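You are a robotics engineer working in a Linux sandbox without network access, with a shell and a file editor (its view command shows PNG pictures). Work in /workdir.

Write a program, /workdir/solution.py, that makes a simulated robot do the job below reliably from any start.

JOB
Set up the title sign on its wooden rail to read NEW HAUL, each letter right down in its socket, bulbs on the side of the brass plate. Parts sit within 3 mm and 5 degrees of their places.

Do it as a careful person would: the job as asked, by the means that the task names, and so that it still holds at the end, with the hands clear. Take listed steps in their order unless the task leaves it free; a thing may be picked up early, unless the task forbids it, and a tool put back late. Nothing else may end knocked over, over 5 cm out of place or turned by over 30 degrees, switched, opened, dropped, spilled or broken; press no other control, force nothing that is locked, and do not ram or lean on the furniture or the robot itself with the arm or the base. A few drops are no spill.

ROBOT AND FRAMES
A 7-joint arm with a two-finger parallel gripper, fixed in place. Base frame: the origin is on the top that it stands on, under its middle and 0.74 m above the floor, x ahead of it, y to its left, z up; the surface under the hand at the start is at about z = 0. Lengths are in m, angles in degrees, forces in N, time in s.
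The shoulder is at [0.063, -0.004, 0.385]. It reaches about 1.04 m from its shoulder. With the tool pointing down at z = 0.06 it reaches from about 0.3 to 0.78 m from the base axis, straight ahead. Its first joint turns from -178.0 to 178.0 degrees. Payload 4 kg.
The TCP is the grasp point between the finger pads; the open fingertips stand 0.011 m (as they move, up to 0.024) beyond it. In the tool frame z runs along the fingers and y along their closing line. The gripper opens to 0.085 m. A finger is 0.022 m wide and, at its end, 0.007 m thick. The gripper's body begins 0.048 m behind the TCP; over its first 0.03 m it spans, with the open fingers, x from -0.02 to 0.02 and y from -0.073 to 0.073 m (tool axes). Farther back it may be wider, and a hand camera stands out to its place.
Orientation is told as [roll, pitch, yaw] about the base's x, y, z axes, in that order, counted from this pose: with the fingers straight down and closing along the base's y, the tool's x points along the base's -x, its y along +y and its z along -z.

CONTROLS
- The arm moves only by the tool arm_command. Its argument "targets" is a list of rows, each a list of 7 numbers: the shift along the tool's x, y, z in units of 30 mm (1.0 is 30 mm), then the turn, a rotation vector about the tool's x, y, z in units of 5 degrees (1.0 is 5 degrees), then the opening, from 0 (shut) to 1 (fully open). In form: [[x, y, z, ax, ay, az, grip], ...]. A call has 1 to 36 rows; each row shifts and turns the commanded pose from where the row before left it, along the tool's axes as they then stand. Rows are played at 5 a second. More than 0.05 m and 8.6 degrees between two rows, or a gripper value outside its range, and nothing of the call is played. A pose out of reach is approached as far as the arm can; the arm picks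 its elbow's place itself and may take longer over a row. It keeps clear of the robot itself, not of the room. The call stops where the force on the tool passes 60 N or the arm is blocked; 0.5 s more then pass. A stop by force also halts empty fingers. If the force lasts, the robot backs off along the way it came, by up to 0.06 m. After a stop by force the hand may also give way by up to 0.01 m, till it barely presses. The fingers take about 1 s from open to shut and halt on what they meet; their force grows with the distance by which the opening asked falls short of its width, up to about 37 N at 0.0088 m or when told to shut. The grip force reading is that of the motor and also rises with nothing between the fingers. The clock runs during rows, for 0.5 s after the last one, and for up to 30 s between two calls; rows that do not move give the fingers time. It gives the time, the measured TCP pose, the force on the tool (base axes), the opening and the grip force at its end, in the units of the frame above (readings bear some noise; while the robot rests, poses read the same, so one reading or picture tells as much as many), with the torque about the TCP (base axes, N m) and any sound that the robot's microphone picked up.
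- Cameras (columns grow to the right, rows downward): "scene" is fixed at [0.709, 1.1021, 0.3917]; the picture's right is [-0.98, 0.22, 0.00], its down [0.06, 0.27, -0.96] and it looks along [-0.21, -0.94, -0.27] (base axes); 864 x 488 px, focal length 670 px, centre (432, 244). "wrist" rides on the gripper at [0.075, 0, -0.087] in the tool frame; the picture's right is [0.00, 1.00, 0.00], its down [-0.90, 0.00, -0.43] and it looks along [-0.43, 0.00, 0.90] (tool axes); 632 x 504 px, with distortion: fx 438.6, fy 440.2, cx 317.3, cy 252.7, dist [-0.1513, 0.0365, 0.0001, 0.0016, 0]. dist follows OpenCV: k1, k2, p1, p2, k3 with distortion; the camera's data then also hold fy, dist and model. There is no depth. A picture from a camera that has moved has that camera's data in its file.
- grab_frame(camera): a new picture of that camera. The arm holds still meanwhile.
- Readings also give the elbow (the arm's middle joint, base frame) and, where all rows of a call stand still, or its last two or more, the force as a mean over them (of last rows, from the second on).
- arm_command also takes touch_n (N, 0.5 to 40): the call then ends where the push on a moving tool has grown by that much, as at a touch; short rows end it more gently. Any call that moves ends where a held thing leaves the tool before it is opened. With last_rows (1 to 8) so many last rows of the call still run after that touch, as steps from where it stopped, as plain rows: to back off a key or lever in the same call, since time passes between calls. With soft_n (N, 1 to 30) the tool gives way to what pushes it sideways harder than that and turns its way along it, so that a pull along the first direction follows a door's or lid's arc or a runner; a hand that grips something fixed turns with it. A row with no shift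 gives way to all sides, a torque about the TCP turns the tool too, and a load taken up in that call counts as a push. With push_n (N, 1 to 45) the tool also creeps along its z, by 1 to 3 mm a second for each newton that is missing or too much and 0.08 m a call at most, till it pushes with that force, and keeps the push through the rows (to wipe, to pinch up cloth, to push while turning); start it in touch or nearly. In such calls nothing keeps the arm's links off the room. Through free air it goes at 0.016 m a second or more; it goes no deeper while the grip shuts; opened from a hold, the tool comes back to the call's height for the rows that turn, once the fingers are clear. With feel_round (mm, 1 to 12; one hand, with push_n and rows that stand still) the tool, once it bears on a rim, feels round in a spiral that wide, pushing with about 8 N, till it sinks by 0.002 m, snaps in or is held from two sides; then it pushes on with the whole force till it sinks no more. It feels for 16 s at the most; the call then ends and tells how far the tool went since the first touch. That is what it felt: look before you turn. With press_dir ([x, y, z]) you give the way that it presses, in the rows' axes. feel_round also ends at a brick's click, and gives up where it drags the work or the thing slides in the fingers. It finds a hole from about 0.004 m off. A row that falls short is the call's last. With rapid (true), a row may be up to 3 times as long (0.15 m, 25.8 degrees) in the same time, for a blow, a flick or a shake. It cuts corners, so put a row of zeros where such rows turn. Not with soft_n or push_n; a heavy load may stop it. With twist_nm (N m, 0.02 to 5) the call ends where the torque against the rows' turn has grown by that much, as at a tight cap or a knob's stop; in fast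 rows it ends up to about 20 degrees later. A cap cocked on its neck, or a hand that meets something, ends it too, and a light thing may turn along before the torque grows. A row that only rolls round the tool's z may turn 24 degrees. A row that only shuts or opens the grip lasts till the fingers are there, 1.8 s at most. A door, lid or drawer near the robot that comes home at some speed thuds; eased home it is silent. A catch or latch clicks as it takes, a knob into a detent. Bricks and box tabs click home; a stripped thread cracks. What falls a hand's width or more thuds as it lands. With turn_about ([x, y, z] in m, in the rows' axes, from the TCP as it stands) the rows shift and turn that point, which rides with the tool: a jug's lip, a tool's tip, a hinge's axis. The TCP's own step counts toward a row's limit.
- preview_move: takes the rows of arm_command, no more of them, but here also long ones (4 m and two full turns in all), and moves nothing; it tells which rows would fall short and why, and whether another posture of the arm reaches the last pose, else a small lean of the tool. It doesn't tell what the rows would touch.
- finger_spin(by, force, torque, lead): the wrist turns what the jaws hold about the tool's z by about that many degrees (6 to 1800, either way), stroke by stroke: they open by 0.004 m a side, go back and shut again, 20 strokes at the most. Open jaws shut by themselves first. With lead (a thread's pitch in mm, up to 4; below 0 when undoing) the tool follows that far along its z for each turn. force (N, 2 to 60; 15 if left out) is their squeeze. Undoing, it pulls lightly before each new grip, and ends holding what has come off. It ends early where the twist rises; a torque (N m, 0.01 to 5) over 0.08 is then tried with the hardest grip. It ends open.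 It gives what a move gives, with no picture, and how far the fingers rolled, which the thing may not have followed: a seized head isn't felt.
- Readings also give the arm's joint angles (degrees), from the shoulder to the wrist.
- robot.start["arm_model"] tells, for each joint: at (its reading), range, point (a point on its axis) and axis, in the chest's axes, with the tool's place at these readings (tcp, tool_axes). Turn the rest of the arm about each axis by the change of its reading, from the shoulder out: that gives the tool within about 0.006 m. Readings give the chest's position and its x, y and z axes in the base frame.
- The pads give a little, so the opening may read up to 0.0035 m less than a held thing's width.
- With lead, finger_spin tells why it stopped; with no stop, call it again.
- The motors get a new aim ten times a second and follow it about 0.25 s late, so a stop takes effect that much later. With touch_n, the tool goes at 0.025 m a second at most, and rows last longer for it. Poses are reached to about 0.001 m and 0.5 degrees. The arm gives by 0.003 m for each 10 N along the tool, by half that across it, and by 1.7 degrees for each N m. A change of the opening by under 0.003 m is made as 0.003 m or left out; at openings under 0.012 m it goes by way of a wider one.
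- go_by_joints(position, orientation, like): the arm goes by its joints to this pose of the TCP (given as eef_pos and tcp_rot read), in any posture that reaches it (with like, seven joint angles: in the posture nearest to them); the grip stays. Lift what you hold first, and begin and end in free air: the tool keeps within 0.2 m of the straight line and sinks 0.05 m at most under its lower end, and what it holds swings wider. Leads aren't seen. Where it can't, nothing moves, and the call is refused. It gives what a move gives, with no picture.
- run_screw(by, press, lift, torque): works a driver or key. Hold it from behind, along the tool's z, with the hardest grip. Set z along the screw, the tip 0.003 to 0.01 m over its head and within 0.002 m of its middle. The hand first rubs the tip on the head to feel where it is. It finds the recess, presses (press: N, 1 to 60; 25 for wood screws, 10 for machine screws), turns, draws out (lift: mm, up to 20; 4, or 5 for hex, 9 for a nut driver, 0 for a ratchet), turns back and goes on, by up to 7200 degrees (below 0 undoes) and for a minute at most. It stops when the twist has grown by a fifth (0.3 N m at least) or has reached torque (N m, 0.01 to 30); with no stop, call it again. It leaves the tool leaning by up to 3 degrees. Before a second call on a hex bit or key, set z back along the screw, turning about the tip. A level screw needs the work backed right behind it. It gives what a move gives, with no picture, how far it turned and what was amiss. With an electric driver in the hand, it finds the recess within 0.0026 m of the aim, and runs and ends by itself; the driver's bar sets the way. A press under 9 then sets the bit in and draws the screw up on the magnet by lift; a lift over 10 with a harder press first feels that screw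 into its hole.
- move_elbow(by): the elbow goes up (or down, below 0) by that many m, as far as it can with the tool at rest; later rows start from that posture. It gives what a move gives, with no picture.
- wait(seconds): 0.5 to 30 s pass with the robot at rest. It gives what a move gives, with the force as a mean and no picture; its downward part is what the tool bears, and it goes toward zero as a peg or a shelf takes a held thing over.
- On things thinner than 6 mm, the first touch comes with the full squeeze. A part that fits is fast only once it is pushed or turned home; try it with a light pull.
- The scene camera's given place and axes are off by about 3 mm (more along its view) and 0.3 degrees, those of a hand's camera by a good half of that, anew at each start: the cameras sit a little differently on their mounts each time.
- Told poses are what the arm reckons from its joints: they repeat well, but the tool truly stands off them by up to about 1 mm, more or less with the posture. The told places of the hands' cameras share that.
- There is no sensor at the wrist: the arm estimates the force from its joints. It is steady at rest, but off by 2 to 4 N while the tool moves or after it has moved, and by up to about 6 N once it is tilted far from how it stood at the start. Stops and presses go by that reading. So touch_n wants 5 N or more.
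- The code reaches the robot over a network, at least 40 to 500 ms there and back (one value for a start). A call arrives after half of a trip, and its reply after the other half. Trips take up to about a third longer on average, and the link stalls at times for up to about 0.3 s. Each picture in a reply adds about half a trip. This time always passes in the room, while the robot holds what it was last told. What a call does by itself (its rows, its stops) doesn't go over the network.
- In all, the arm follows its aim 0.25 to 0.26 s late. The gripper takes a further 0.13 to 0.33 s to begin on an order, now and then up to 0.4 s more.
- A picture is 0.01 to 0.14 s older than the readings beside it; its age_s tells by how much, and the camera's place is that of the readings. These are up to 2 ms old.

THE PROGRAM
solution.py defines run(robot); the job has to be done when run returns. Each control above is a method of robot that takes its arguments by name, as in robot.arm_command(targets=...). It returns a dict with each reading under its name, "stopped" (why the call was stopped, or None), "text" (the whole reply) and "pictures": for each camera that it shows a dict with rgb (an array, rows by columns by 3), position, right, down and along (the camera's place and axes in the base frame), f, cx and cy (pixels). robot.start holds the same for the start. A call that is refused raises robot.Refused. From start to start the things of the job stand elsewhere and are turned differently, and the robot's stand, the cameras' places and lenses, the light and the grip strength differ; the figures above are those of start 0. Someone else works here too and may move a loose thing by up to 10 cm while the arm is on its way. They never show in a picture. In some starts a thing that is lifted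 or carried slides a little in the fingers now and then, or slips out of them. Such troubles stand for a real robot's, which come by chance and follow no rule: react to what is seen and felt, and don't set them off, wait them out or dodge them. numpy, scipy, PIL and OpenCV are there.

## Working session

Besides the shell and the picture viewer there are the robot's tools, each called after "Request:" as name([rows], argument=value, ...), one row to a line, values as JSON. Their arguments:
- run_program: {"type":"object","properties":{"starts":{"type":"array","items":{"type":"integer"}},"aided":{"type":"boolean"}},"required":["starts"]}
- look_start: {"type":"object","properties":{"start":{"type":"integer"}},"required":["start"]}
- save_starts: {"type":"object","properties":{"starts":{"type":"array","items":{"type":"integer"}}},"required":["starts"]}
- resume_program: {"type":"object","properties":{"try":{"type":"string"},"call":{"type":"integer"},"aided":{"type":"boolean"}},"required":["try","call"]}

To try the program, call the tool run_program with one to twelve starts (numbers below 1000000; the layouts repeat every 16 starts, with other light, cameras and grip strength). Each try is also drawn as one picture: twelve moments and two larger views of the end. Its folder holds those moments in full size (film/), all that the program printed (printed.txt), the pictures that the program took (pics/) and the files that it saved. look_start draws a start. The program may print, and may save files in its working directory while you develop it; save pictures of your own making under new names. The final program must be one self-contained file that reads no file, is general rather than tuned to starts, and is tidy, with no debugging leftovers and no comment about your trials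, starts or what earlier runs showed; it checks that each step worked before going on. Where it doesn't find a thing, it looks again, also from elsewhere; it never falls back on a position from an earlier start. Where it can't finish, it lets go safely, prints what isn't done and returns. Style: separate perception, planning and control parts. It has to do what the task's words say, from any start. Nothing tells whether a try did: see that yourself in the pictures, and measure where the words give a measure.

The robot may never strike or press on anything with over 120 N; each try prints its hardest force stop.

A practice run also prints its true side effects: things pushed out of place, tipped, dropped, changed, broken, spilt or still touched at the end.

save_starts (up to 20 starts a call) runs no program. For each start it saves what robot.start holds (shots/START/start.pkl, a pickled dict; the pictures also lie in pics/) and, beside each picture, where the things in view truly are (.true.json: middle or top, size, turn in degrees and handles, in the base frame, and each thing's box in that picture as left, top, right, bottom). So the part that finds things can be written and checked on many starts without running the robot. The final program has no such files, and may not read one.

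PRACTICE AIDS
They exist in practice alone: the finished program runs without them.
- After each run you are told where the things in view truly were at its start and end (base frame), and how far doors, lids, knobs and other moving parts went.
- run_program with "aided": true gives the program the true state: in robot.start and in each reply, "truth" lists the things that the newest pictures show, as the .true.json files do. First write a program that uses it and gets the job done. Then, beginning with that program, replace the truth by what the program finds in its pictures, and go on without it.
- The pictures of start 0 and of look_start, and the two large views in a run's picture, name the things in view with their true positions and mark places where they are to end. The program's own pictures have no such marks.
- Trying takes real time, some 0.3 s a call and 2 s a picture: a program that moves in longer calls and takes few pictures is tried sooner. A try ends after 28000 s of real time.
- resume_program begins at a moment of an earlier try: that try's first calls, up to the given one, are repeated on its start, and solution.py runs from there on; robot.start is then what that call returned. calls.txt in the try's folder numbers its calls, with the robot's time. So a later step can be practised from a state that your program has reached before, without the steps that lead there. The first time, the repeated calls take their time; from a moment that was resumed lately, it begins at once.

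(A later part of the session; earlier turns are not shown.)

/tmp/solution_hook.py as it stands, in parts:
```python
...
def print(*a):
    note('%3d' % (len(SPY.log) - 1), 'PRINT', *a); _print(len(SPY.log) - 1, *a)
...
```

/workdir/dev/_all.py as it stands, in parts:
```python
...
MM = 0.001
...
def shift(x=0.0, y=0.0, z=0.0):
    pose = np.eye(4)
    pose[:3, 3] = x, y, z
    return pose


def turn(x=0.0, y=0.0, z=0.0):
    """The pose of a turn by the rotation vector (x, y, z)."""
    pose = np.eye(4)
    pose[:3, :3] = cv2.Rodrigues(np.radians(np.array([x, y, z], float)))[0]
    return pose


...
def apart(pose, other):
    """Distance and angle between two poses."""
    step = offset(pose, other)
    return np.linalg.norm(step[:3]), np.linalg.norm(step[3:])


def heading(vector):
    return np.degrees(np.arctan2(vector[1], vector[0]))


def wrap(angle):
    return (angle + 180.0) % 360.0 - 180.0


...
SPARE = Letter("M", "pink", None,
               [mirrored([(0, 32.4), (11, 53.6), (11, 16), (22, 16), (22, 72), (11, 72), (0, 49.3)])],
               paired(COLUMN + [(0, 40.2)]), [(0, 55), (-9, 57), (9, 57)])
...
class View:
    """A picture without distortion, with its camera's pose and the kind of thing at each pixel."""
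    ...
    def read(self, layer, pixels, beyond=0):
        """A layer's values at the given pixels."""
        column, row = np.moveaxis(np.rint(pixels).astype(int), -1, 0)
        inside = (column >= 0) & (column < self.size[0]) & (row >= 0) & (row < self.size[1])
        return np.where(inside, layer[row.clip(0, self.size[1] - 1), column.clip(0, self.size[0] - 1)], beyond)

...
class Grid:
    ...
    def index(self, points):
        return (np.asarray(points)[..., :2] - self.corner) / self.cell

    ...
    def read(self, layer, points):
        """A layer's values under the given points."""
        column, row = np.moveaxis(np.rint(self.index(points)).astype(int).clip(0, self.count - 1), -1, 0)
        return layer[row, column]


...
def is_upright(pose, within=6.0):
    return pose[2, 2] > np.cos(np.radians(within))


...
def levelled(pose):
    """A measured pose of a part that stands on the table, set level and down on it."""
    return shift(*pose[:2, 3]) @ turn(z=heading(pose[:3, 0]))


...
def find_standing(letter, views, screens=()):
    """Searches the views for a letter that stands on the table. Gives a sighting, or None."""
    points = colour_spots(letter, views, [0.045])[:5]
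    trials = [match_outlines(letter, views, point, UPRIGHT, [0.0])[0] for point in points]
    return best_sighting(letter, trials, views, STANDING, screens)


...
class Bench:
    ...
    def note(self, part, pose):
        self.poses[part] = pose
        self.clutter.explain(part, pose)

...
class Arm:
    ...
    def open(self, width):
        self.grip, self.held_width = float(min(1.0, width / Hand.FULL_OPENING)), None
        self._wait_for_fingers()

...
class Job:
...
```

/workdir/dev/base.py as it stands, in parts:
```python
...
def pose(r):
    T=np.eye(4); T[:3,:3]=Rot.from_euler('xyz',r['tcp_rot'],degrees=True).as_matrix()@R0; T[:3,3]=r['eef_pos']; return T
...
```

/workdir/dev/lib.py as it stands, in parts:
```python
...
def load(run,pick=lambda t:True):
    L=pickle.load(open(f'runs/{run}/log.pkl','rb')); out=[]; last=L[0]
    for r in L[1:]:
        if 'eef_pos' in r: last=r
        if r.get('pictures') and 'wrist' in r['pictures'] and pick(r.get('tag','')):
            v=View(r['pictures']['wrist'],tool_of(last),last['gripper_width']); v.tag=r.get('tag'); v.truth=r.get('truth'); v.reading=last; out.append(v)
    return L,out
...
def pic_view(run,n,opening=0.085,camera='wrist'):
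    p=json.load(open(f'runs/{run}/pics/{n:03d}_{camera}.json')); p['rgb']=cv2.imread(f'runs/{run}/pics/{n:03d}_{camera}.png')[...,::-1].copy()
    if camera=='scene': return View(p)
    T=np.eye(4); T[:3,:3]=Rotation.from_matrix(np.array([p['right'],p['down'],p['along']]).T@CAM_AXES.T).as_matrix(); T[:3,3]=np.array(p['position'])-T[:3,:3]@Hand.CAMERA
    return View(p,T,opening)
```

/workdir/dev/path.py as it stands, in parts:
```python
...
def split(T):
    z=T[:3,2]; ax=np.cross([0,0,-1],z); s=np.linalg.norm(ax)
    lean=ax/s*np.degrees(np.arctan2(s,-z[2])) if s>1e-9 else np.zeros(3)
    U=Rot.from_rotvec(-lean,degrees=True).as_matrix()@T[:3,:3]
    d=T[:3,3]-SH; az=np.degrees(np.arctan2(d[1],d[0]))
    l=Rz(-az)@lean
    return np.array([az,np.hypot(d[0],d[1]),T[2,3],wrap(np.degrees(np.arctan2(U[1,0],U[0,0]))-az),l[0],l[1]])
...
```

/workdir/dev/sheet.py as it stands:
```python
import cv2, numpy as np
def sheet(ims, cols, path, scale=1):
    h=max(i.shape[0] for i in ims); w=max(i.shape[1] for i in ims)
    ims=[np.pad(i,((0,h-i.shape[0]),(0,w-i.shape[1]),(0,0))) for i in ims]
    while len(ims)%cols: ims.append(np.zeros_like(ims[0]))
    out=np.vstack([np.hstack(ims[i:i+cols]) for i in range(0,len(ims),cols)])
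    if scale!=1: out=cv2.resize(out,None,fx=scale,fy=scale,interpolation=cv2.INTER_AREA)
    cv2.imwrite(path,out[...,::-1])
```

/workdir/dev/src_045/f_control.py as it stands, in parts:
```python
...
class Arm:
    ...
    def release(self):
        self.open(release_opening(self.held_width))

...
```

View /workdir/v/s154.png

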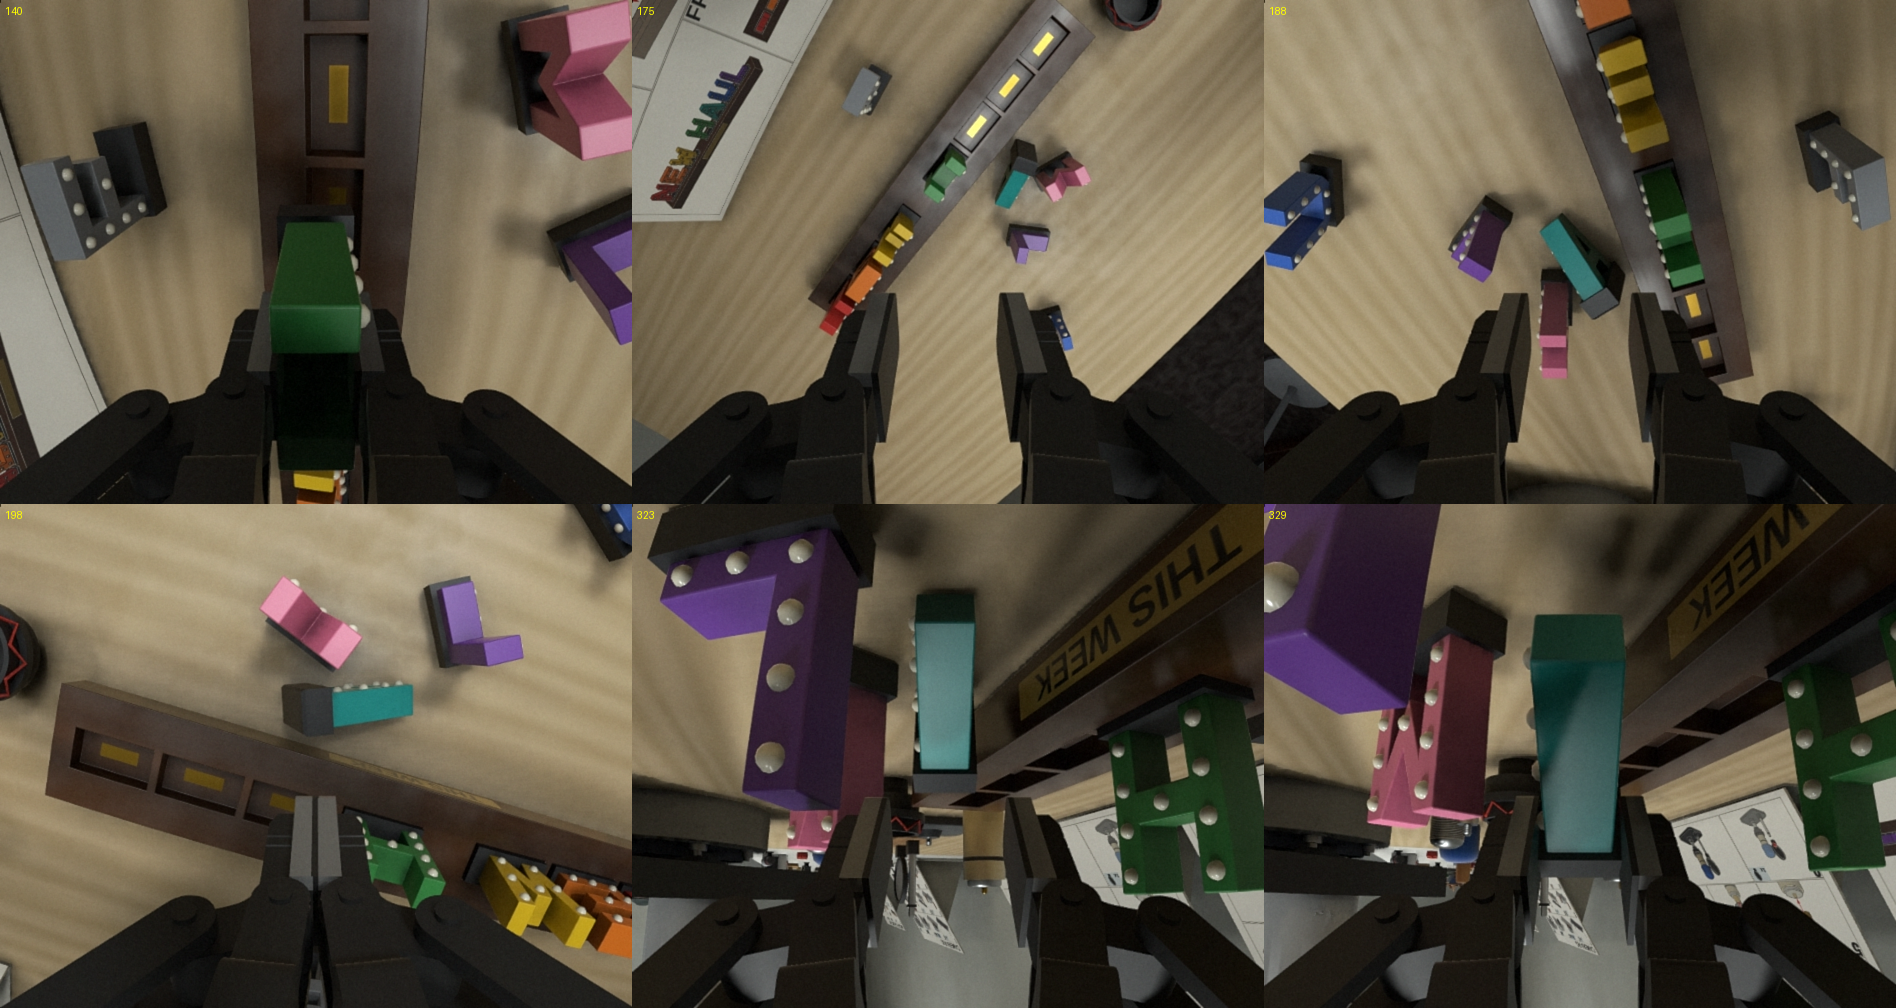

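```bash
cd /workdir && grep -n "PLAIN_LEAD =" src/*.py; cat dev/place103.py; cat > dev/mfirst.py <<'EOF'
from lib import *
from multiprocessing import Pool
def one(d):
    run=d.split('/')[1]; n=int(run.split('start')[1])
    ns=[int(os.path.basename(f)[:3]) for f in sorted(glob.glob(d+'/pics/*_wrist.png'))][:4]
    first=pic_view(run,0); vs=[]
    for k in ns[1:]:
        p=json.load(open(f'{d}/pics/{k:03d}_wrist.json')); v=pic_view(run,k)
        p['rgb']=cv2.imread(f'{d}/pics/{k:03d}_wrist.png')[...,::-1].copy()
        vs.append(View(p,v.tool,0.085,(0,0,0),first))
    s=find_standing(SPARE,vs)
    if s is None: return run,None,None
    return run,s.lead,float(wrap(heading(s.pose[:3,0])-(-75 if n%16==15 else -120)))
if __name__=='__main__':
    ds=[d for k in('038','039','040','045','046','048','050') for d in sorted(glob.glob(f'runs/{k}_start*'))]
    with Pool(2) as p: R=p.map(one,ds,1)
    print(len(R),'runs; unseen',[r[0] for r in R if r[1] is None])
    R=[r for r in R if r[1] is not None]
    print('lowest leads',[(r[0],round(r[1],1),round(r[2])) for r in sorted(R,key=lambda r:r[1])[:12]])
    print('worst yaw errors',[(r[0],round(r[1],1),round(r[2])) for r in sorted(R,key=lambda r:-abs(r[2]))[:5]])
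EOF
time OMP_NUM_THREADS=1 python3 dev/mfirst.py
```

```text
src/d_parts.py:190:PLAIN_LEAD = 6


# ---- development hook: a resumed try has no start pictures and has not seen the spare letter standing ----
_init = Job.__init__
def init(self, robot):
    robot.start = dict(robot.start, pictures={c: robot.grab_frame(camera=c)["pictures"][c] for c in ("scene", "wrist")})
    _init(self, robot)
    self.bench.spare_place = shift(.484, .23) @ turn(z=-120)
Job.__init__ = init
73 runs; unseen ['048_start145', '050_start152']
lowest leads [('050_start157', np.float64(8.4), 0), ('038_start100', np.float64(10.0), 0), ('050_start159', np.float64(10.3), 0), ('046_start129', np.float64(10.6), 0), ('048_start150', np.float64(10.8), 0), ('046_start132', np.float64(10.8), 0), ('040_start109', np.float64(10.9), 0), ('050_start154', np.float64(11.2), 0), ('046_start130', np.float64(11.2), 0), ('038_start97', np.float64(11.3), 0), ('038_start98', np.float64(11.3), 0), ('050_start162', np.float64(11.3), 0)]
worst yaw errors [('038_start96', np.float64(15.1), 0), ('040_start143', np.float64(12.8), 0), ('045_start114', np.float64(14.5), 0), ('040_start109', np.float64(10.9), 0), ('045_start125', np.float64(11.8), 0)]
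real	1m58.718s
user	3m24.310s
sys	0m3.320s
```

```bash
cd /workdir && ls dev src && cat dev/build.sh && wc -l src/*.py && cat src/g_job.py
```

```text
dev:
_all.py
_old.py
ba.py
ba1.0.pkl
ba2.2.pkl
bad.pkl
base.py
bounce.py
build.sh
calls.py
chk.py
cmd.py
col.py
colours.pkl
drop.py
e1.py
e2.py
e3.py
e4.py
e5.py
e6.py
ed.py
edit_spare.py
fake.py
first.pkl
first.py
first.txt
hook.py
knock.py
l89.py
l89b.py
lib.py
m154.py
measure038.py
measure046.py
mface.py
mfirst.py
moves.py
mtest.py
n135.py
noroom.py
path.py
pics.py
place103.py
ptest.py
rect.py
sag.py
sheet.py
show.py
slide.py
slips.py
solution_038.py
solution_045.py
solution_048.py
solution_050.py
src_040
src_045
src_before_lay
src_before_low
src_calibrated
src_cast
src_final1
src_pre_tidy
story.py
t1.py
t10.py
t11.py
t12.py
t13.py
t14.py
t15.py
t16.py
t17.py
t18.py
t19.py
t2.py
t20.py
t21.py
t22.py
t23.py
t24.py
t25.py
t26.py
t27.py
t28.py
t29.py
t3.py
t30.py
t31.py
t32.py
t33.py
t34.py
t35.py
t4.py
t5.py
t6.py
t7.py
t8.py
t9.py
v1.py
v2.py
wrongguess.py

src:
a_geometry.py
b_models.py
c_perception.py
d_parts.py
e_planning.py
f_control.py
g_job.py
#!/bin/bash
cd /workdir; cat src/*.py "$@" > solution.py; python -c "import solution" && wc -l solution.py
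   139 src/a_geometry.py
   114 src/b_models.py
   313 src/c_perception.py
   507 src/d_parts.py
   487 src/e_planning.py
   161 src/f_control.py
   396 src/g_job.py
  2117 total


# ======================================================================================
# The job
# ======================================================================================

@dataclass
class Load:
    """The letter in the fingers; hold is the tool's pose in the letter's frame, origin its pose as it took it."""
    letter: Letter
    hold: np.ndarray
    origin: np.ndarray
    seating: bool
    measured: bool = False
    seen: bool = False
    entries: int = 0


class Job:
    ROUNDS, TRIES, DEAD_ENDS, ENTRIES, DRAGS = 5, 12, 2, 4, 5
    SLIDE = 30 * MM

    def __init__(self, robot):
        self.arm = Arm(robot)
        self.overview = [View(robot.start["pictures"]["scene"]), self.arm.first_view]
        self.bench = Bench(Clutter(self.arm.tool[:3, 3]))
        self.stale, self.inspected, self.spare_upset, self.unsure, self._load = True, False, False, set(), None
        self.shunned, self.alarms, self.drags, self.lays = [], [], Counter(), Counter()

    @property
    def load(self):
        return self._load if self.arm.holding else None

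    # ---- moving and looking ----

    def shape(self):
        """Points on the hand and on what it holds, in the tool frame. A load that wasn't seen may have slid down."""
        points = hand_shape(round(self.arm.opening, 3))
        if not self.load:
            return points
        held = carry(inverse(self.load.hold), self.load.letter.surface)
        return np.r_[points, held] if self.load.seen else np.r_[points, held, held + (0, 0, self.SLIDE)]

    def go(self, goal):
        goal = within_reach(goal)
        route = plan_route(self.bench, self.arm.tool, self.arm.wrist_angle, goal, self.shape(), self.arm.holding)
        self.arm.travel(route, goal)

    def look(self):
        """Takes a picture, measures in it what the fingers hold, and learns from it where the table is bare."""
        view, load = self.arm.look(), self.load
        if load:
            sighting = find_held(load.letter, view, view.tool @ inverse(load.hold), load.measured, self.bench.parts())
            load.seen = sighting.good
            if load.seen:
                load.hold, load.measured = inverse(sighting.pose) @ view.tool, True
            view.hide(carry(view.tool @ inverse(load.hold), load.letter.pieces))
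        self.bench.clutter.carve(view)
        return view

    def look_from(self, poses):
        views = []
        for pose in poses:
            self.go(pose)
            views.append(self.look())
        return views

    def look_round(self, point, bearings=(125, 0, -125)):
        bearings = heading(point - SHOULDER) + np.array(bearings) * np.copysign(1, self.arm.wrist_angle)
        return self.look_from(close_poses(self.bench, point, bearings, self.shape()))

    # ---- finding the rail and the letters ----

    def likely_centres(self):
        """Points to survey the table round: where things were seen, then fanning out from where the hand began."""
        home, poses = self.arm.first_view.tool[:3, 3], list(self.bench.poses.values())
        if not poses:
            poses = [pose for pose in [find_rail(self.overview, home)] if pose is not None]
        if not poses:
            sightings = filter(None, (find_standing(letter, self.overview) for letter in WORD))
            poses = [each.pose for each in sightings if np.linalg.norm((each.pose[:3, 3] - home)[:2]) < 0.8]
        if poses:
            yield np.median([pose[:3, 3] for pose in poses], axis=0)
        for azimuth in heading(home) + np.array([0, -40, 40, -80, 80]):
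            yield carry(turn(z=np.clip(azimuth, -110, 110)), (0.45, 0, 0))

    def survey(self):
        """Finds the rail, the letters and the clutter anew. The first survey also calibrates the hand's camera."""
        seated = list(filter(self.bench.is_seated, WORD))
        for centre in self.likely_centres():
            views = self.look_from(survey_poses(centre, self.arm.wrist_angle))
            standing = {letter: find_standing(letter, views) for letter in WORD if letter not in seated}
            screens = [(letter, sighting.pose) for letter, sighting in standing.items() if sighting]
            screens += [(letter, self.bench.poses[letter]) for letter in seated]
            rail = find_rail(views, centre, screens, self.bench.poses.get(RAIL))
            if rail is not None:
                break
        else:
            raise DeadEnd("the rail is not to be seen")
        if RAIL not in self.bench.poses:
            self.arm.camera_error = camera_error(rail, views, screens)
            for view in views:
                view.correct(self.arm.camera_error)
        self.overview, self.bench, self.stale = views, Bench(Clutter(rail[:3, 3]), self.bench.spare_place), False
        for view in views:
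            self.bench.clutter.carve(view)
        self.bench.note(RAIL, levelled(rail))
        for letter in seated:
            self.bench.note(letter, self.bench.seat(letter))
        for letter, sighting in standing.items():
            if sighting and RAIL.hull[0].distance(carry(inverse(rail), sighting.pose[:3, 3])) > 5 * MM:
                self.record(letter, sighting, rail)
        spare = find_standing(SPARE, views, screens)
        if spare and (spare.lead > PLAIN_LEAD or self.bench.spare_place is None):
            self.record(SPARE, spare, rail)
        else:
            self.check_spare(views)

    def record(self, letter, sighting, rail):
        """Notes where a letter is, and whether its front was told from its back beyond doubt."""
        if letter is SPARE:
            self.record_spare(grounded(SPARE, sighting.pose))
        else:
            seated = is_down(rail @ letter.seat, sighting.pose)
            self.bench.note(letter, self.bench.seat(letter) if seated else grounded(letter, sighting.pose))
        (self.unsure.discard if sighting.lead > PLAIN_LEAD else self.unsure.add)(letter)

    def record_spare(self, pose):
        """The spare letter's place is where it last stood. Once knocked over, it is upset till it stands there."""
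        standing = is_upright(pose) and pose[2, 3] < 7 * MM
        if self.bench.spare_place is None or (standing and not self.spare_upset):
            self.bench.spare_place = levelled(pose)
        distance, angle = apart(self.bench.spare_place, pose)
        self.spare_upset = not standing or distance > 32 * MM or angle > 15
        if self.spare_upset:
            self.bench.note(SPARE, pose)
        elif self.bench.poses.pop(SPARE, None) is not None:
            self.bench.clutter.block(pose[:3, 3], 27 * MM)

    def check_spare(self, views):
        """Marks the spare letter for a closer look unless the views show it standing in its place."""
        place = self.bench.spare_place
        if place is None:
            return
        if self.spare_upset or not confirm_letter(SPARE, place, views, STANDING, self.bench.parts()).good:
            self.unsure.add(SPARE)

    def search(self, letter):
        """Looks closely for a letter: where it was seen, wherever its colour shows, and all round the rail."""
        rail = self.bench.poses[RAIL]
        last = self.bench.poses.get(letter, self.bench.spare_place if letter is SPARE else None)
        points = [] if last is None else [carry(last, letter.MIDDLE)]
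        spots = colour_spots(letter, self.overview + [self.arm.look_from_afar()], [0.015, 0.045])
        points += [spot for spot in spots if np.linalg.norm(spot - rail[:3, 3]) < 0.55][:3]
        points += [carry(rail, (x, y, 0.02)) for y in (-0.2, 0.15) for x in (-0.3, 0, 0.3)]
        for point in points:
            views, screens = self.look_round(point), self.bench.parts(letter)
            sighting = find_anyhow(letter, self.bench.seat(letter), views, screens) if len(views) > 1 else None
            if sighting:
                rail, _ = refit_rail(rail, views, self.bench.parts(RAIL), 2)
                self.record(letter, sighting, rail)
                self.unsure.discard(letter)
                return
        raise DeadEnd("it is not to be seen")

    def inspect(self):
        """Looks at the sign from the front. A letter that isn't plainly right is marked for a closer look."""
        rail = self.bench.poses[RAIL]
        front = heading(-rail[:3, 1])
        views = []
        for x, aside in ((-0.11, 15), (0, 0), (0.11, -15)):
            point = carry(rail, (x, 0, 0.05))
            views += self.look_from(close_poses(self.bench, point, [front + aside], self.shape(), 50))
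        rail, support = refit_rail(rail, views, self.bench.parts(RAIL), 6)
        if support < 0.5:
            raise Trouble("the rail is no longer where it was")
        self.bench.note_rail(rail)
        for letter in filter(self.bench.is_seated, WORD):
            sighting = find_at_socket(letter, rail @ letter.seat, views, self.bench.parts(letter))
            if not (sighting and sighting.lead > PLAIN_LEAD and is_down(rail @ letter.seat, sighting.pose)):
                self.unsure.add(letter)
        self.check_spare(views)
        self.inspected = True

    def check_surroundings(self, view, point):
        """Raises Trouble if something new shows near a point, unless two surveys have left it unexplained."""
        alarms = sum(np.linalg.norm(point - other) < 0.03 for other in self.alarms)
        if alarms < 2 and self.bench.clutter.strangers(view, self.bench.parts(), point, 0.13):
            self.alarms.append(point)
            raise Trouble("something nearby has moved")

    # ---- handling a letter ----

    def take(self, letter):
        """Picks a letter up; one that has fallen into a tight place is first drawn out of it."""
        if not final_goals(self.bench, letter):
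            raise DeadEnd("its place is taken")
        transfer, pose = plan_transfer(self.bench, letter, self.shunned, self.lays[letter]), self.bench.poses[letter]
        self.inspected = False
        tight = transfer.grasp is None or is_tight(self.bench, letter, transfer.grasp)
        stuck = tight and not is_upright(pose)
        drag = plan_drag(self.bench, letter) if stuck and self.drags[letter] < self.DRAGS else None
        if drag:
            self.drag(letter, *drag)
        elif transfer.grasp:
            self.pick(letter, transfer.grasp, transfer.seating)
        else:
            raise Trouble("the hand has no room to take it")

    def close_in(self, letter, approach, opening):
        """Brings the hand near a pose given in a letter's frame, looking twice on the way. Gives that pose."""
        self.go(self.bench.poses[letter] @ approach @ shift(z=-RUN_UP))
        self.arm.open(opening)
        for back in (0.05, 0.045):
            view = self.look()
            sighting = track_letter(letter, self.bench.poses[letter], view, self.bench.parts(letter))
            if not sighting.good:
                raise Trouble("it is not where it was")
            self.bench.note(letter, grounded(letter, sighting.pose))
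            self.check_surroundings(view, sighting.pose[:3, 3])
            self.arm.creep(within_reach(self.bench.poses[letter] @ approach @ shift(z=-back)))
        return self.bench.poses[letter] @ approach

    def drag(self, letter, press, move):
        self.drags[letter] += 1
        target = self.close_in(letter, press, 0)
        self.arm.creep(shift(z=10 * MM) @ target)
        if not self.arm.follow([shift(z=-12 * MM) @ target], GENTLE, touch=6):
            raise Trouble("the fingertips found no hold on it")
        pressed = shift(z=-2.5 * MM) @ self.arm.tool
        self.unsure.add(letter)
        self.arm.follow([pressed, shift(*move) @ pressed], SLOW)
        self.bench.note(letter, shift(*move) @ self.bench.poses[letter])
        self.arm.rise(0.06, SLOW)

    def pick(self, letter, grasp, seating):
        self.shunned.append(self.bench.poses[letter] @ grasp.approach)
        self.arm.creep(self.close_in(letter, grasp.approach, grasp.opening))
        self.arm.shut(grasp.width)
        hold = inverse(self.bench.poses.pop(letter)) @ self.arm.tool @ inverse(grasp.approach) @ grasp.hold
        self._load = Load(letter, hold, self.arm.tool, seating)
        self.arm.rise(0.04, SLOW)
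        self.look()
        self.shunned.pop()

    def put(self):
        """Takes the held letter to where it belongs, or else sets it down on the open table."""
        load, arm = self.load, self.arm
        plan = plan_put(self.bench, load.letter, arm.tool, load.hold, arm.held_width, load.seating and not self.stale)
        if plan is None:
            self.put_back()
            raise Trouble("there was no room to set it down elsewhere")
        goal, seating = plan
        if seating and load.letter is not SPARE:
            self.insert()
        else:
            self.park(goal)

    def park(self, goal):
        load, planned = self.load, self.load.hold
        self.go(shift(z=0.035) @ goal @ planned)
        if self.bench.clutter.strangers(self.look(), self.bench.parts(), goal[:3, 3], 0.08):
            self.bench.clutter.block(goal[:3, 3], 0.06)
            return
        if apart(planned, load.hold)[1] > 10:
            return
        self.arm.move(shift(z=0.02) @ goal @ load.hold, SLOW)
        self.arm.follow([shift(z=-6 * MM) @ goal @ load.hold], GENTLE, touch=6)
        if not is_upright(goal) or load.letter is SPARE:
            self.unsure.add(load.letter)
        self.lays[load.letter] += not is_upright(goal)
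        self.let_go(goal)

    def put_back(self):
        load = self.load
        self.shunned.append(load.origin)
        self.go(shift(z=0.04) @ load.origin)
        self.arm.follow([load.origin], GENTLE, touch=6)
        self.let_go(self.arm.tool @ inverse(load.hold))

    def let_go(self, pose):
        self.bench.note(self.load.letter, pose)
        self.arm.release()
        self.arm.rise(0.06, SLOW)

    def aim(self):
        """Measures the rail and the held letter in one picture. Gives the seat as that picture has it."""
        view = self.look()
        rail, support = refit_rail(self.bench.poses[RAIL], [view], self.bench.parts(RAIL), 6)
        if support < 0.5:
            raise Trouble("the rail is no longer where it was")
        self.bench.note_rail(rail)
        return rail @ self.load.letter.seat

    def insert(self):
        """One attempt at the socket. The letter stays in the fingers unless it went in."""
        load, planned, arm = self.load, self.load.hold, self.arm
        entry = plan_entry(self.bench, load.letter, planned, load.entries)
        self.go(plan_standoff(self.bench, self.bench.seat(load.letter) @ entry.low @ planned, self.shape()))
        for _ in range(2):
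            seat = self.aim()
            load.seating = load.seen
            distance, angle = apart(planned, load.hold)
            if not load.seen or distance > 8 * MM or angle > 10:
                return
            arm.creep(seat @ entry.low @ load.hold)
        load.entries += 1
        if not arm.follow([seat @ entry.inside @ load.hold], GENTLE, touch=9):
            arm.follow([seat @ pose @ load.hold for pose in (*entry.righting, entry.centred)], GENTLE)
            arm.follow([seat @ shift(z=-5 * MM) @ load.hold], GENTLE, touch=10)
            self.look()
        if is_down(seat, arm.tool @ inverse(load.hold)):
            self.let_go(self.bench.seat(load.letter))
            return
        print(f"{load.letter.name}: it caught on the socket's rim")
        load.measured = False
        arm.rise(0.03, SLOW)
        if load.entries == self.ENTRIES:
            raise DeadEnd("it won't go into its socket")

    # ---- the whole sign ----

    def is_set(self, letter):
        in_place = not self.spare_upset if letter is SPARE else self.bench.is_seated(letter)
        return in_place and letter not in self.unsure

    def set_letter(self, letter):
        """Works on a letter till it is set. After any trouble the hand is emptied and the table surveyed anew."""
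        troubled, dead_ends = False, 0
        for _ in range(self.TRIES):
            try:
                if not self.load:
                    if self.stale:
                        self.survey()
                    lost = letter not in self.bench.poses and not self.is_set(letter)
                    if troubled or lost or letter in self.unsure:
                        self.search(letter)
                        troubled = False
                    if not self.is_set(letter):
                        self.take(letter)
                if self.load:
                    self.put()
            except Trouble as trouble:
                print(f"{letter.name}: {trouble}")
                self.stale = troubled = True
                dead_ends += isinstance(trouble, DeadEnd)
            if (self.is_set(letter) and not troubled) or dead_ends == self.DEAD_ENDS:
                return

    def missing(self):
        return [letter.name for letter in WORD if not self.is_set(letter)]

    def report(self):
        if self.missing():
            return "Not done: " + " ".join(self.missing())
        if not self.inspected:
            return "Not done: the last check of the sign"
        return "The sign reads NEW HAUL." + ("" if self.is_set(SPARE) else " Not done: the spare M may be out of place")

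    def set_up_sign(self):
        """Sets the letters in turn. The spare letter, if knocked over, is stood up at once or else after the last."""
        for _ in range(self.ROUNDS):
            spare_waits = False
            for letter in WORD:
                self.set_letter(letter)
                if not self.is_set(SPARE) and (not spare_waits or letter is WORD[-1]):
                    self.set_letter(SPARE)
                    spare_waits = not self.is_set(SPARE)
            if RAIL not in self.bench.poses or (self.inspected and not self.missing()):
                return
            try:
                self.inspect()
            except Trouble as trouble:
                print(trouble)
                self.stale = True

    def withdraw(self):
        """Sets down what is still held, on the open table if that can be done, and takes the hand clear."""
        with suppress(Trouble):
            if self.load:
                self.load.seating = False
                self.put()
        with suppress(Trouble):
            if self.load:
                self.arm.follow([shift(z=-self.arm.tool[2, 3]) @ self.arm.tool], SLOW, touch=6)
                self.arm.release()
            self.arm.rise(max(0.02, 0.25 - self.arm.tool[2, 3]))


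def run(robot):
    job = Job(robot)
    try:
        job.set_up_sign()
    finally:
        job.withdraw()
        print(job.report())
```

```bash
cd /workdir && cat src/f_control.py
```

```text
# ======================================================================================
# Control
# ======================================================================================

ROW_UNITS = np.array([0.03, 0.03, 0.03, 5, 5, 5])
BRISK, STEADY, SLOW, GENTLE = (45 * MM, 8.0), (30 * MM, 6.0), (8 * MM, 3.0), (2 * MM, 1.5)


class Trouble(Exception):
    """A step didn't go as planned, so what is known of the table may no longer hold."""


class DeadEnd(Trouble):
    """Every way of doing a step has been tried."""


def tool_pose(reading):
    pose = shift(*reading["eef_pos"])
    pose[:3, :3] = Rotation.from_euler("xyz", reading["tcp_rot"], degrees=True).as_matrix() @ np.diag([-1.0, 1.0, -1.0])
    return pose


def in_steps(start, poses, pace):
    """The poses, with more between them so that no step exceeds the pace (m and degrees a row)."""
    steps = []
    for pose in poses:
        whole = offset(start, pose)
        count = max(1, int(np.ceil(max(np.divide(apart(start, pose), pace)))))
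        steps += [nudge(start, whole * (number + 1) / count) for number in range(count)]
        start = pose
    return steps


class Arm:
    """The robot's controls in terms of tool poses. A move that fails raises Trouble.

    Rows count from the commanded pose, which isn't told; aim is the running estimate of it.
    """

    def __init__(self, robot):
        self.robot, self.reading = robot, robot.start
        self.aim, self.grip, self.held_width = self.tool, min(1.0, self.opening / Hand.FULL_OPENING), None
        self.first_view = View(robot.start["pictures"]["wrist"], self.tool, self.opening)
        self.camera_error = np.zeros(3)

    @property
    def tool(self):
        return tool_pose(self.reading)

    @property
    def opening(self):
        return self.reading["gripper_width"]

    @property
    def wrist_angle(self):
        return self.reading["joint angles"][-1]

    @property
    def holding(self):
        return self.held_width is not None

    def _call(self, control, **arguments):
        try:
            self.reading = control(**arguments)
        except self.robot.Refused as refusal:
            raise Trouble(f"a move was refused ({refusal})") from None
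        if self.reading["stopped"]:
            self.aim = self.tool
        if self.holding and self.opening < self.held_width - 6 * MM:
            self.release()
            raise Trouble("it slipped out of the fingers")

    def _shift_elbow(self, height):
        self._call(self.robot.move_elbow, by=float(height))
        self.aim = self.tool

    def follow(self, poses, pace, touch=None):
        """Moves through the poses. With touch (N), a push that large ends the move; tells whether one did."""
        poses = in_steps(self.aim, poses, pace)
        options = {"touch_n": touch} if touch else {}
        for first in range(0, len(poses), 32):
            steps = [self.aim] + in_steps(self.aim, poses[first:first + 32], BRISK)[:36]
            rows = [[*map(float, offset(a, b) / ROW_UNITS), self.grip] for a, b in zip(steps, steps[1:])]
            self._call(self.robot.arm_command, targets=rows, **options)
            stopped = self.reading["stopped"]
            if stopped and "robot's body" in stopped:
                self._shift_elbow(-15 * MM)
                raise Trouble("the elbow had to make room")
            if stopped and touch:
                return True
            if stopped:
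                raise Trouble(stopped)
            if not self.is_at(steps[-1], 25 * MM, 8):
                self.aim = self.tool
                raise Trouble("the arm fell short of a pose")
            self.aim = nudge(steps[-1], offset(steps[-1], self.tool) / 2)
        return False

    def is_at(self, pose, distance, angle):
        return max(np.divide(apart(self.tool, pose), (distance, angle))) <= 1

    def move(self, pose, pace=STEADY):
        """Moves straight to a pose through free air, and makes up for what the arm falls short by."""
        for _ in range(3):
            self.follow([pose], pace)
            if np.linalg.norm(self.reading["wrist_force"]) > 14:
                raise Trouble("the hand met something")
            if self.is_at(pose, 1.5 * MM, 0.8):
                return

    def creep(self, pose):
        """Moves straight to a pose near other things, ready to stop at the lightest touch."""
        if self.follow([pose], SLOW, touch=9):
            raise Trouble("the hand met something")

    def rise(self, height, pace=STEADY):
        self.follow([within_reach(shift(z=height) @ self.tool)], pace)

    def travel(self, route, goal):
        """Goes along a route and down to the goal. A hand that is low first goes straight up to the route."""
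        pace = STEADY if self.holding else BRISK
        if self.tool[2, 3] > 0.24:
            route = route[1:]
        elif route[0][2, 3] > self.tool[2, 3] + 5 * MM:
            self.follow(route[:1], pace)
        sag = (arm_shape(self.tool)[1] + SHOULDER - self.reading["elbow"])[2]
        if sag > 0.06:
            self._shift_elbow(sag)
        self.follow(route, pace)
        if not self.is_at(goal, 1.5 * MM, 0.8):
            self.move(goal, pace)

    def open(self, width):
        self.grip, self.held_width = float(min(1.0, width / Hand.FULL_OPENING)), None
        self._wait_for_fingers()

    def release(self):
        self.open(release_opening(self.held_width))

    def shut(self, width):
        """Shuts the jaws on a thing of the given width."""
        before, self.grip = self.opening, 0.0
        self._wait_for_fingers()
        if abs(self.opening - width + MM) > 4 * MM:
            found = self.opening
            self.open(before)
            raise Trouble(f"the jaws shut to {found / MM:.0f} mm, not to {width / MM:.0f} mm")
        self.held_width = width

    def _wait_for_fingers(self):
        self._call(self.robot.arm_command, targets=[[0, 0, 0, 0, 0, 0, self.grip]] * 3)

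    def look(self):
        self._call(self.robot.wait, seconds=0.5)
        picture = self.robot.grab_frame(camera="wrist")["pictures"]["wrist"]
        return View(picture, self.tool, self.opening, self.camera_error, self.first_view)

    def look_from_afar(self):
        return View(self.robot.grab_frame(camera="scene")["pictures"]["scene"])
```

```bash
cd /workdir && cp -r src dev/src_050 && python - <<'E'
import re
p='src/f_control.py'; s=open(p).read()
s=s.replace("""        self.camera_error = np.zeros(3)

    @property
    def tool""","""        self.camera_error, self.has_dropped = np.zeros(3), False

    @property
    def tool""")
s=s.replace("""        if self.holding and self.opening < self.held_width - 6 * MM:
            self.release()
""","""        if self.holding and self.opening < self.held_width - 6 * MM:
            self.has_dropped = True
            self.release()
""")
open(p,'w').write(s)
p='src/g_job.py'; s=open(p).read()
old=s[s.index('        """The spare letter\'s place is where it last stood.'):s.index('        if self.spare_upset:\n            self.bench.note(SPARE')]
new='''        """The spare letter's place is where it last stood before anything fell. Away from there it is upset."""
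        standing = is_upright(pose) and pose[2, 3] < 7 * MM
        if self.bench.spare_place is None or (standing and not (self.spare_upset or self.arm.has_dropped)):
            self.bench.spare_place = levelled(pose)
        distance, angle = apart(self.bench.spare_place, pose)
        self.spare_upset = not standing or distance > 35 * MM or angle > 22
'''
s=s.replace(old,new)
open(p,'w').write(s)
E
diff -r dev/src_050 src; cat dev/place103.py; cat dev/knock.py; grep -n "spare_place" src/*.py
```

```text
diff -r dev/src_050/f_control.py src/f_control.py
46c46
<         self.camera_error = np.zeros(3)
---
>         self.camera_error, self.has_dropped = np.zeros(3), False
71a72
>             self.has_dropped = True
diff -r dev/src_050/g_job.py src/g_job.py
129c129
<         """The spare letter's place is where it last stood. Once knocked over, it is upset till it stands there."""
---
>         """The spare letter's place is where it last stood before anything fell. Away from there it is upset."""
131c131
<         if self.bench.spare_place is None or (standing and not self.spare_upset):
---
>         if self.bench.spare_place is None or (standing and not (self.spare_upset or self.arm.has_dropped)):
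134c134
<         self.spare_upset = not standing or distance > 32 * MM or angle > 15
---
>         self.spare_upset = not standing or distance > 35 * MM or angle > 22


# ---- development hook: a resumed try has no start pictures and has not seen the spare letter standing ----
_init = Job.__init__
def init(self, robot):
    robot.start = dict(robot.start, pictures={c: robot.grab_frame(camera=c)["pictures"][c] for c in ("scene", "wrist")})
    _init(self, robot)
    self.bench.spare_place = shift(.484, .23) @ turn(z=-120)
Job.__init__ = init


# ---- development hook: topples the spare letter with the shut fingertips ----
_set_letter = Job.set_letter
KNOCKED = []
def set_letter(self, letter):
    if self.bench.spare_place is not None and not KNOCKED and not self.load and letter is not SPARE:
        rng = np.random.default_rng(int(abs(self.arm.first_view.level) * 1e3))
        if letter is WORD[rng.integers(1, 7)]:
            KNOCKED.append(1)
            side = rng.choice([1, 1, -1]); x = rng.uniform(-14, 14) * MM
            place = self.bench.spare_place
            def at(y, z): return place @ shift(x, y, z) @ turn(z=90 if self.arm.wrist_angle > 999 else 0) @ DOWN @ shift(z=-Hand(0).tip)
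            try:
                self.go(at(-side * 0.028, 0.12)); self.arm.open(0)
                self.arm.follow([at(-side * 0.028, 0.063), at(side * 0.014, 0.066)], (14 * MM, 3))
                self.arm.rise(0.08); self.arm.open(0.04)
            except Trouble as t:
                print('knock:', t)
            print('KNOCKED side', side, 'before', letter.name)
            self.stale = True
    _set_letter(self, letter)
Job.set_letter = set_letter
src/d_parts.py:468:    The spare letter belongs at spare_place. It counts as clutter, save while it has to be put back there.
src/d_parts.py:471:    spare_place: np.ndarray = None
src/d_parts.py:489:        return self.spare_place if letter is SPARE else self.poses[RAIL] @ letter.seat
src/e_planning.py:295:    rooms = bench.room(carry(bench.spare_place, letter.surface) + steps[:, None], letter).min(1)
src/e_planning.py:296:    return [(shift(*step) @ bench.spare_place, np.linalg.norm(step) / 0.04 + excess(room, 15 * MM, 0))
src/g_job.py:104:        self.overview, self.bench, self.stale = views, Bench(Clutter(rail[:3, 3]), self.bench.spare_place), False
src/g_job.py:114:        if spare and (spare.lead > PLAIN_LEAD or self.bench.spare_place is None):
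src/g_job.py:131:        if self.bench.spare_place is None or (standing and not (self.spare_upset or self.arm.has_dropped)):
src/g_job.py:132:            self.bench.spare_place = levelled(pose)
src/g_job.py:133:        distance, angle = apart(self.bench.spare_place, pose)
src/g_job.py:142:        place = self.bench.spare_place
src/g_job.py:151:        last = self.bench.poses.get(letter, self.bench.spare_place if letter is SPARE else None)
```

```bash
cd /workdir && ls -d tries/* 2>/dev/null | tail -20; ls | head -30
```

```text
dev
pics
runs
shots
solution.py
src
start0
v
```

```bash
cd /workdir && dev/build.sh && ls runs | tail -15 && cat runs/*050*154*/printed.txt && tail -5 runs/*050*154*/calls.txt
```

```text
2118 solution.py
049_start145
049_start33
049_start47
050_start152
050_start153
050_start154
050_start155
050_start156
050_start157
050_start158
050_start159
050_start160
050_start161
050_start162
050_start163
A: it slipped out of the fingers
A: it slipped out of the fingers
L: it caught on the socket's rim
The sign reads NEW HAUL.
459 1129.1 s grab_frame
460 1131.2 s arm_command
461 1132.3 s wait
462 1132.3 s grab_frame
463 1140.2 s arm_command
```

Request:
run_program(starts=[154])

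```text
start 154: the program ran to its end; ended at 475 s after 226 calls; force stops 0; side effects: none; picture: runs/051_start154/film.png
truly, at the start (base frame, m): sign rail middle [0.532, 0.151, 0.015], turned -137.0 degrees; red sign letter middle [0.344, 0.098, 0.036], turned -173.0 degrees; orange sign letter middle [0.563, 0.308, 0.036], turned 24.0 degrees; yellow sign letter middle [0.685, 0.122, 0.036], turned -1.0 degrees; green sign letter middle [0.51, -0.026, 0.036], turned -167.0 degrees; teal sign letter middle [0.739, 0.215, 0.036], turned -40.0 degrees; blue sign letter middle [0.426, 0.358, 0.036], turned 9.0 degrees; purple sign letter middle [0.437, 0.242, 0.036], turned 164.0 degrees; sign leaflet middle [0.732, -0.056, 0.133], turned -132.0 degrees; light switch rocker middle [0.555, -0.414, 0.403], turned to 7.0 degrees (shut -7.0, open 7.0); grey sign letter middle [0.587, 0.049, 0.036], turned -130.0 degrees; microphone body middle [0.343, -0.124, 0.046], turned -135.0 degrees; microphone leaflet middle [0.409, -0.381, 0.133], turned -135.0 degrees; shock mount middle [0.311, 0.0, 0.022], turned -135.0 degrees; pink sign letter middle [0.414, 0.159, 0.036], turned -120.0 degrees; microphone base middle [0.222, -0.193, 0.016], turned -135.0 degrees
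truly, at the end (base frame, m): sign rail middle [0.531, 0.151, 0.015], turned -137.0 degrees; red sign letter middle [0.661, 0.272, 0.054], turned -137.0 degrees; orange sign letter middle [0.621, 0.235, 0.054], turned -137.0 degrees; yellow sign letter middle [0.582, 0.198, 0.054], turned -137.0 degrees; green sign letter middle [0.521, 0.141, 0.054], turned -137.0 degrees; teal sign letter middle [0.481, 0.104, 0.054], turned -136.0 degrees; blue sign letter middle [0.442, 0.067, 0.054], turned -137.0 degrees; purple sign letter middle [0.403, 0.03, 0.054], turned -137.0 degrees; pink sign letter middle [0.414, 0.159, 0.036], turned -120.0 degrees; shock mount middle [0.311, 0.0, 0.022], turned -135.0 degrees; grey sign letter middle [0.587, 0.049, 0.036], turned -130.0 degrees; microphone stem middle [0.23, -0.039, 0.023], turned -135.0 degrees; microphone body middle [0.343, -0.124, 0.046], turned -135.0 degrees; microphone capsule middle [0.159, -0.081, 0.009], turned -135.0 degrees
truly, parts that move: light switch rocker turns from -7 (shut) to 7 (open) degrees: 7 at the start, 7 to 7 on the way, 7 at the end
The sign reads NEW HAUL.
```

```bash
cd /workdir && cat > dev/place154.py <<'E'


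# ---- development hook: a resumed try has no start pictures and has not seen the spare letter standing ----
_init = Job.__init__
def init(self, robot):
    robot.start = dict(robot.start, pictures={c: robot.grab_frame(camera=c)["pictures"][c] for c in ("scene", "wrist")})
    _init(self, robot)
    self.bench.spare_place = shift(.414, .159) @ turn(z=-120)
    self.arm.has_dropped = True
Job.__init__ = init
E
dev/build.sh dev/place154.py
```

```text
2128 solution.py
```

Request:
resume_program(try="050_start154", call=463)

```text
start 154: the program ran to its end; ended at 1525 s after 125 calls; force stops 0; side effects: none; picture: runs/052_start154/film.png
truly, at the start (base frame, m): sign rail middle [0.532, 0.151, 0.015], turned -137.0 degrees; red sign letter middle [0.344, 0.098, 0.036], turned -173.0 degrees; orange sign letter middle [0.563, 0.308, 0.036], turned 24.0 degrees; yellow sign letter middle [0.685, 0.122, 0.036], turned -1.0 degrees; green sign letter middle [0.51, -0.026, 0.036], turned -167.0 degrees; teal sign letter middle [0.739, 0.215, 0.036], turned -40.0 degrees; blue sign letter middle [0.426, 0.358, 0.036], turned 9.0 degrees; purple sign letter middle [0.437, 0.242, 0.036], turned 164.0 degrees; sign leaflet middle [0.732, -0.056, 0.133], turned -132.0 degrees; light switch rocker middle [0.555, -0.414, 0.403], turned to 7.0 degrees (shut -7.0, open 7.0); grey sign letter middle [0.587, 0.049, 0.036], turned -130.0 degrees; microphone body middle [0.343, -0.124, 0.046], turned -135.0 degrees; microphone leaflet middle [0.409, -0.381, 0.133], turned -135.0 degrees; shock mount middle [0.311, 0.0, 0.022], turned -135.0 degrees; pink sign letter middle [0.414, 0.159, 0.036], turned -120.0 degrees; microphone base middle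 [0.222, -0.193, 0.016], turned -135.0 degrees
truly, at the end (base frame, m): sign rail middle [0.532, 0.151, 0.015], turned -137.0 degrees; red sign letter middle [0.661, 0.272, 0.054], turned -137.0 degrees; orange sign letter middle [0.621, 0.236, 0.054], turned -137.0 degrees; yellow sign letter middle [0.582, 0.198, 0.054], turned -137.0 degrees; green sign letter middle [0.521, 0.141, 0.054], turned -137.0 degrees; teal sign letter middle [0.481, 0.104, 0.054], turned -137.0 degrees; blue sign letter middle [0.442, 0.067, 0.054], turned -137.0 degrees; purple sign letter middle [0.403, 0.03, 0.054], turned -137.0 degrees; pink sign letter middle [0.416, 0.159, 0.036], turned -120.0 degrees; shock mount middle [0.311, 0.0, 0.022], turned -135.0 degrees; grey sign letter middle [0.587, 0.049, 0.036], turned -130.0 degrees; microphone stem middle [0.23, -0.039, 0.023], turned -135.0 degrees; microphone body middle [0.343, -0.124, 0.046], turned -135.0 degrees; microphone capsule middle [0.159, -0.081, 0.009], turned -135.0 degrees
truly, parts that move: light switch rocker turns from -7 (shut) to 7 (open) degrees: 7 at the start, 7 to 7 on the way, 7 at the end
The sign reads NEW HAUL.
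```

```bash
cd /workdir && dev/build.sh && cp solution.py dev/solution_053.py && grep -c "hook" solution.py; awk 'length>120' solution.py | wc -l
```

```text
2118 solution.py
0
0
```

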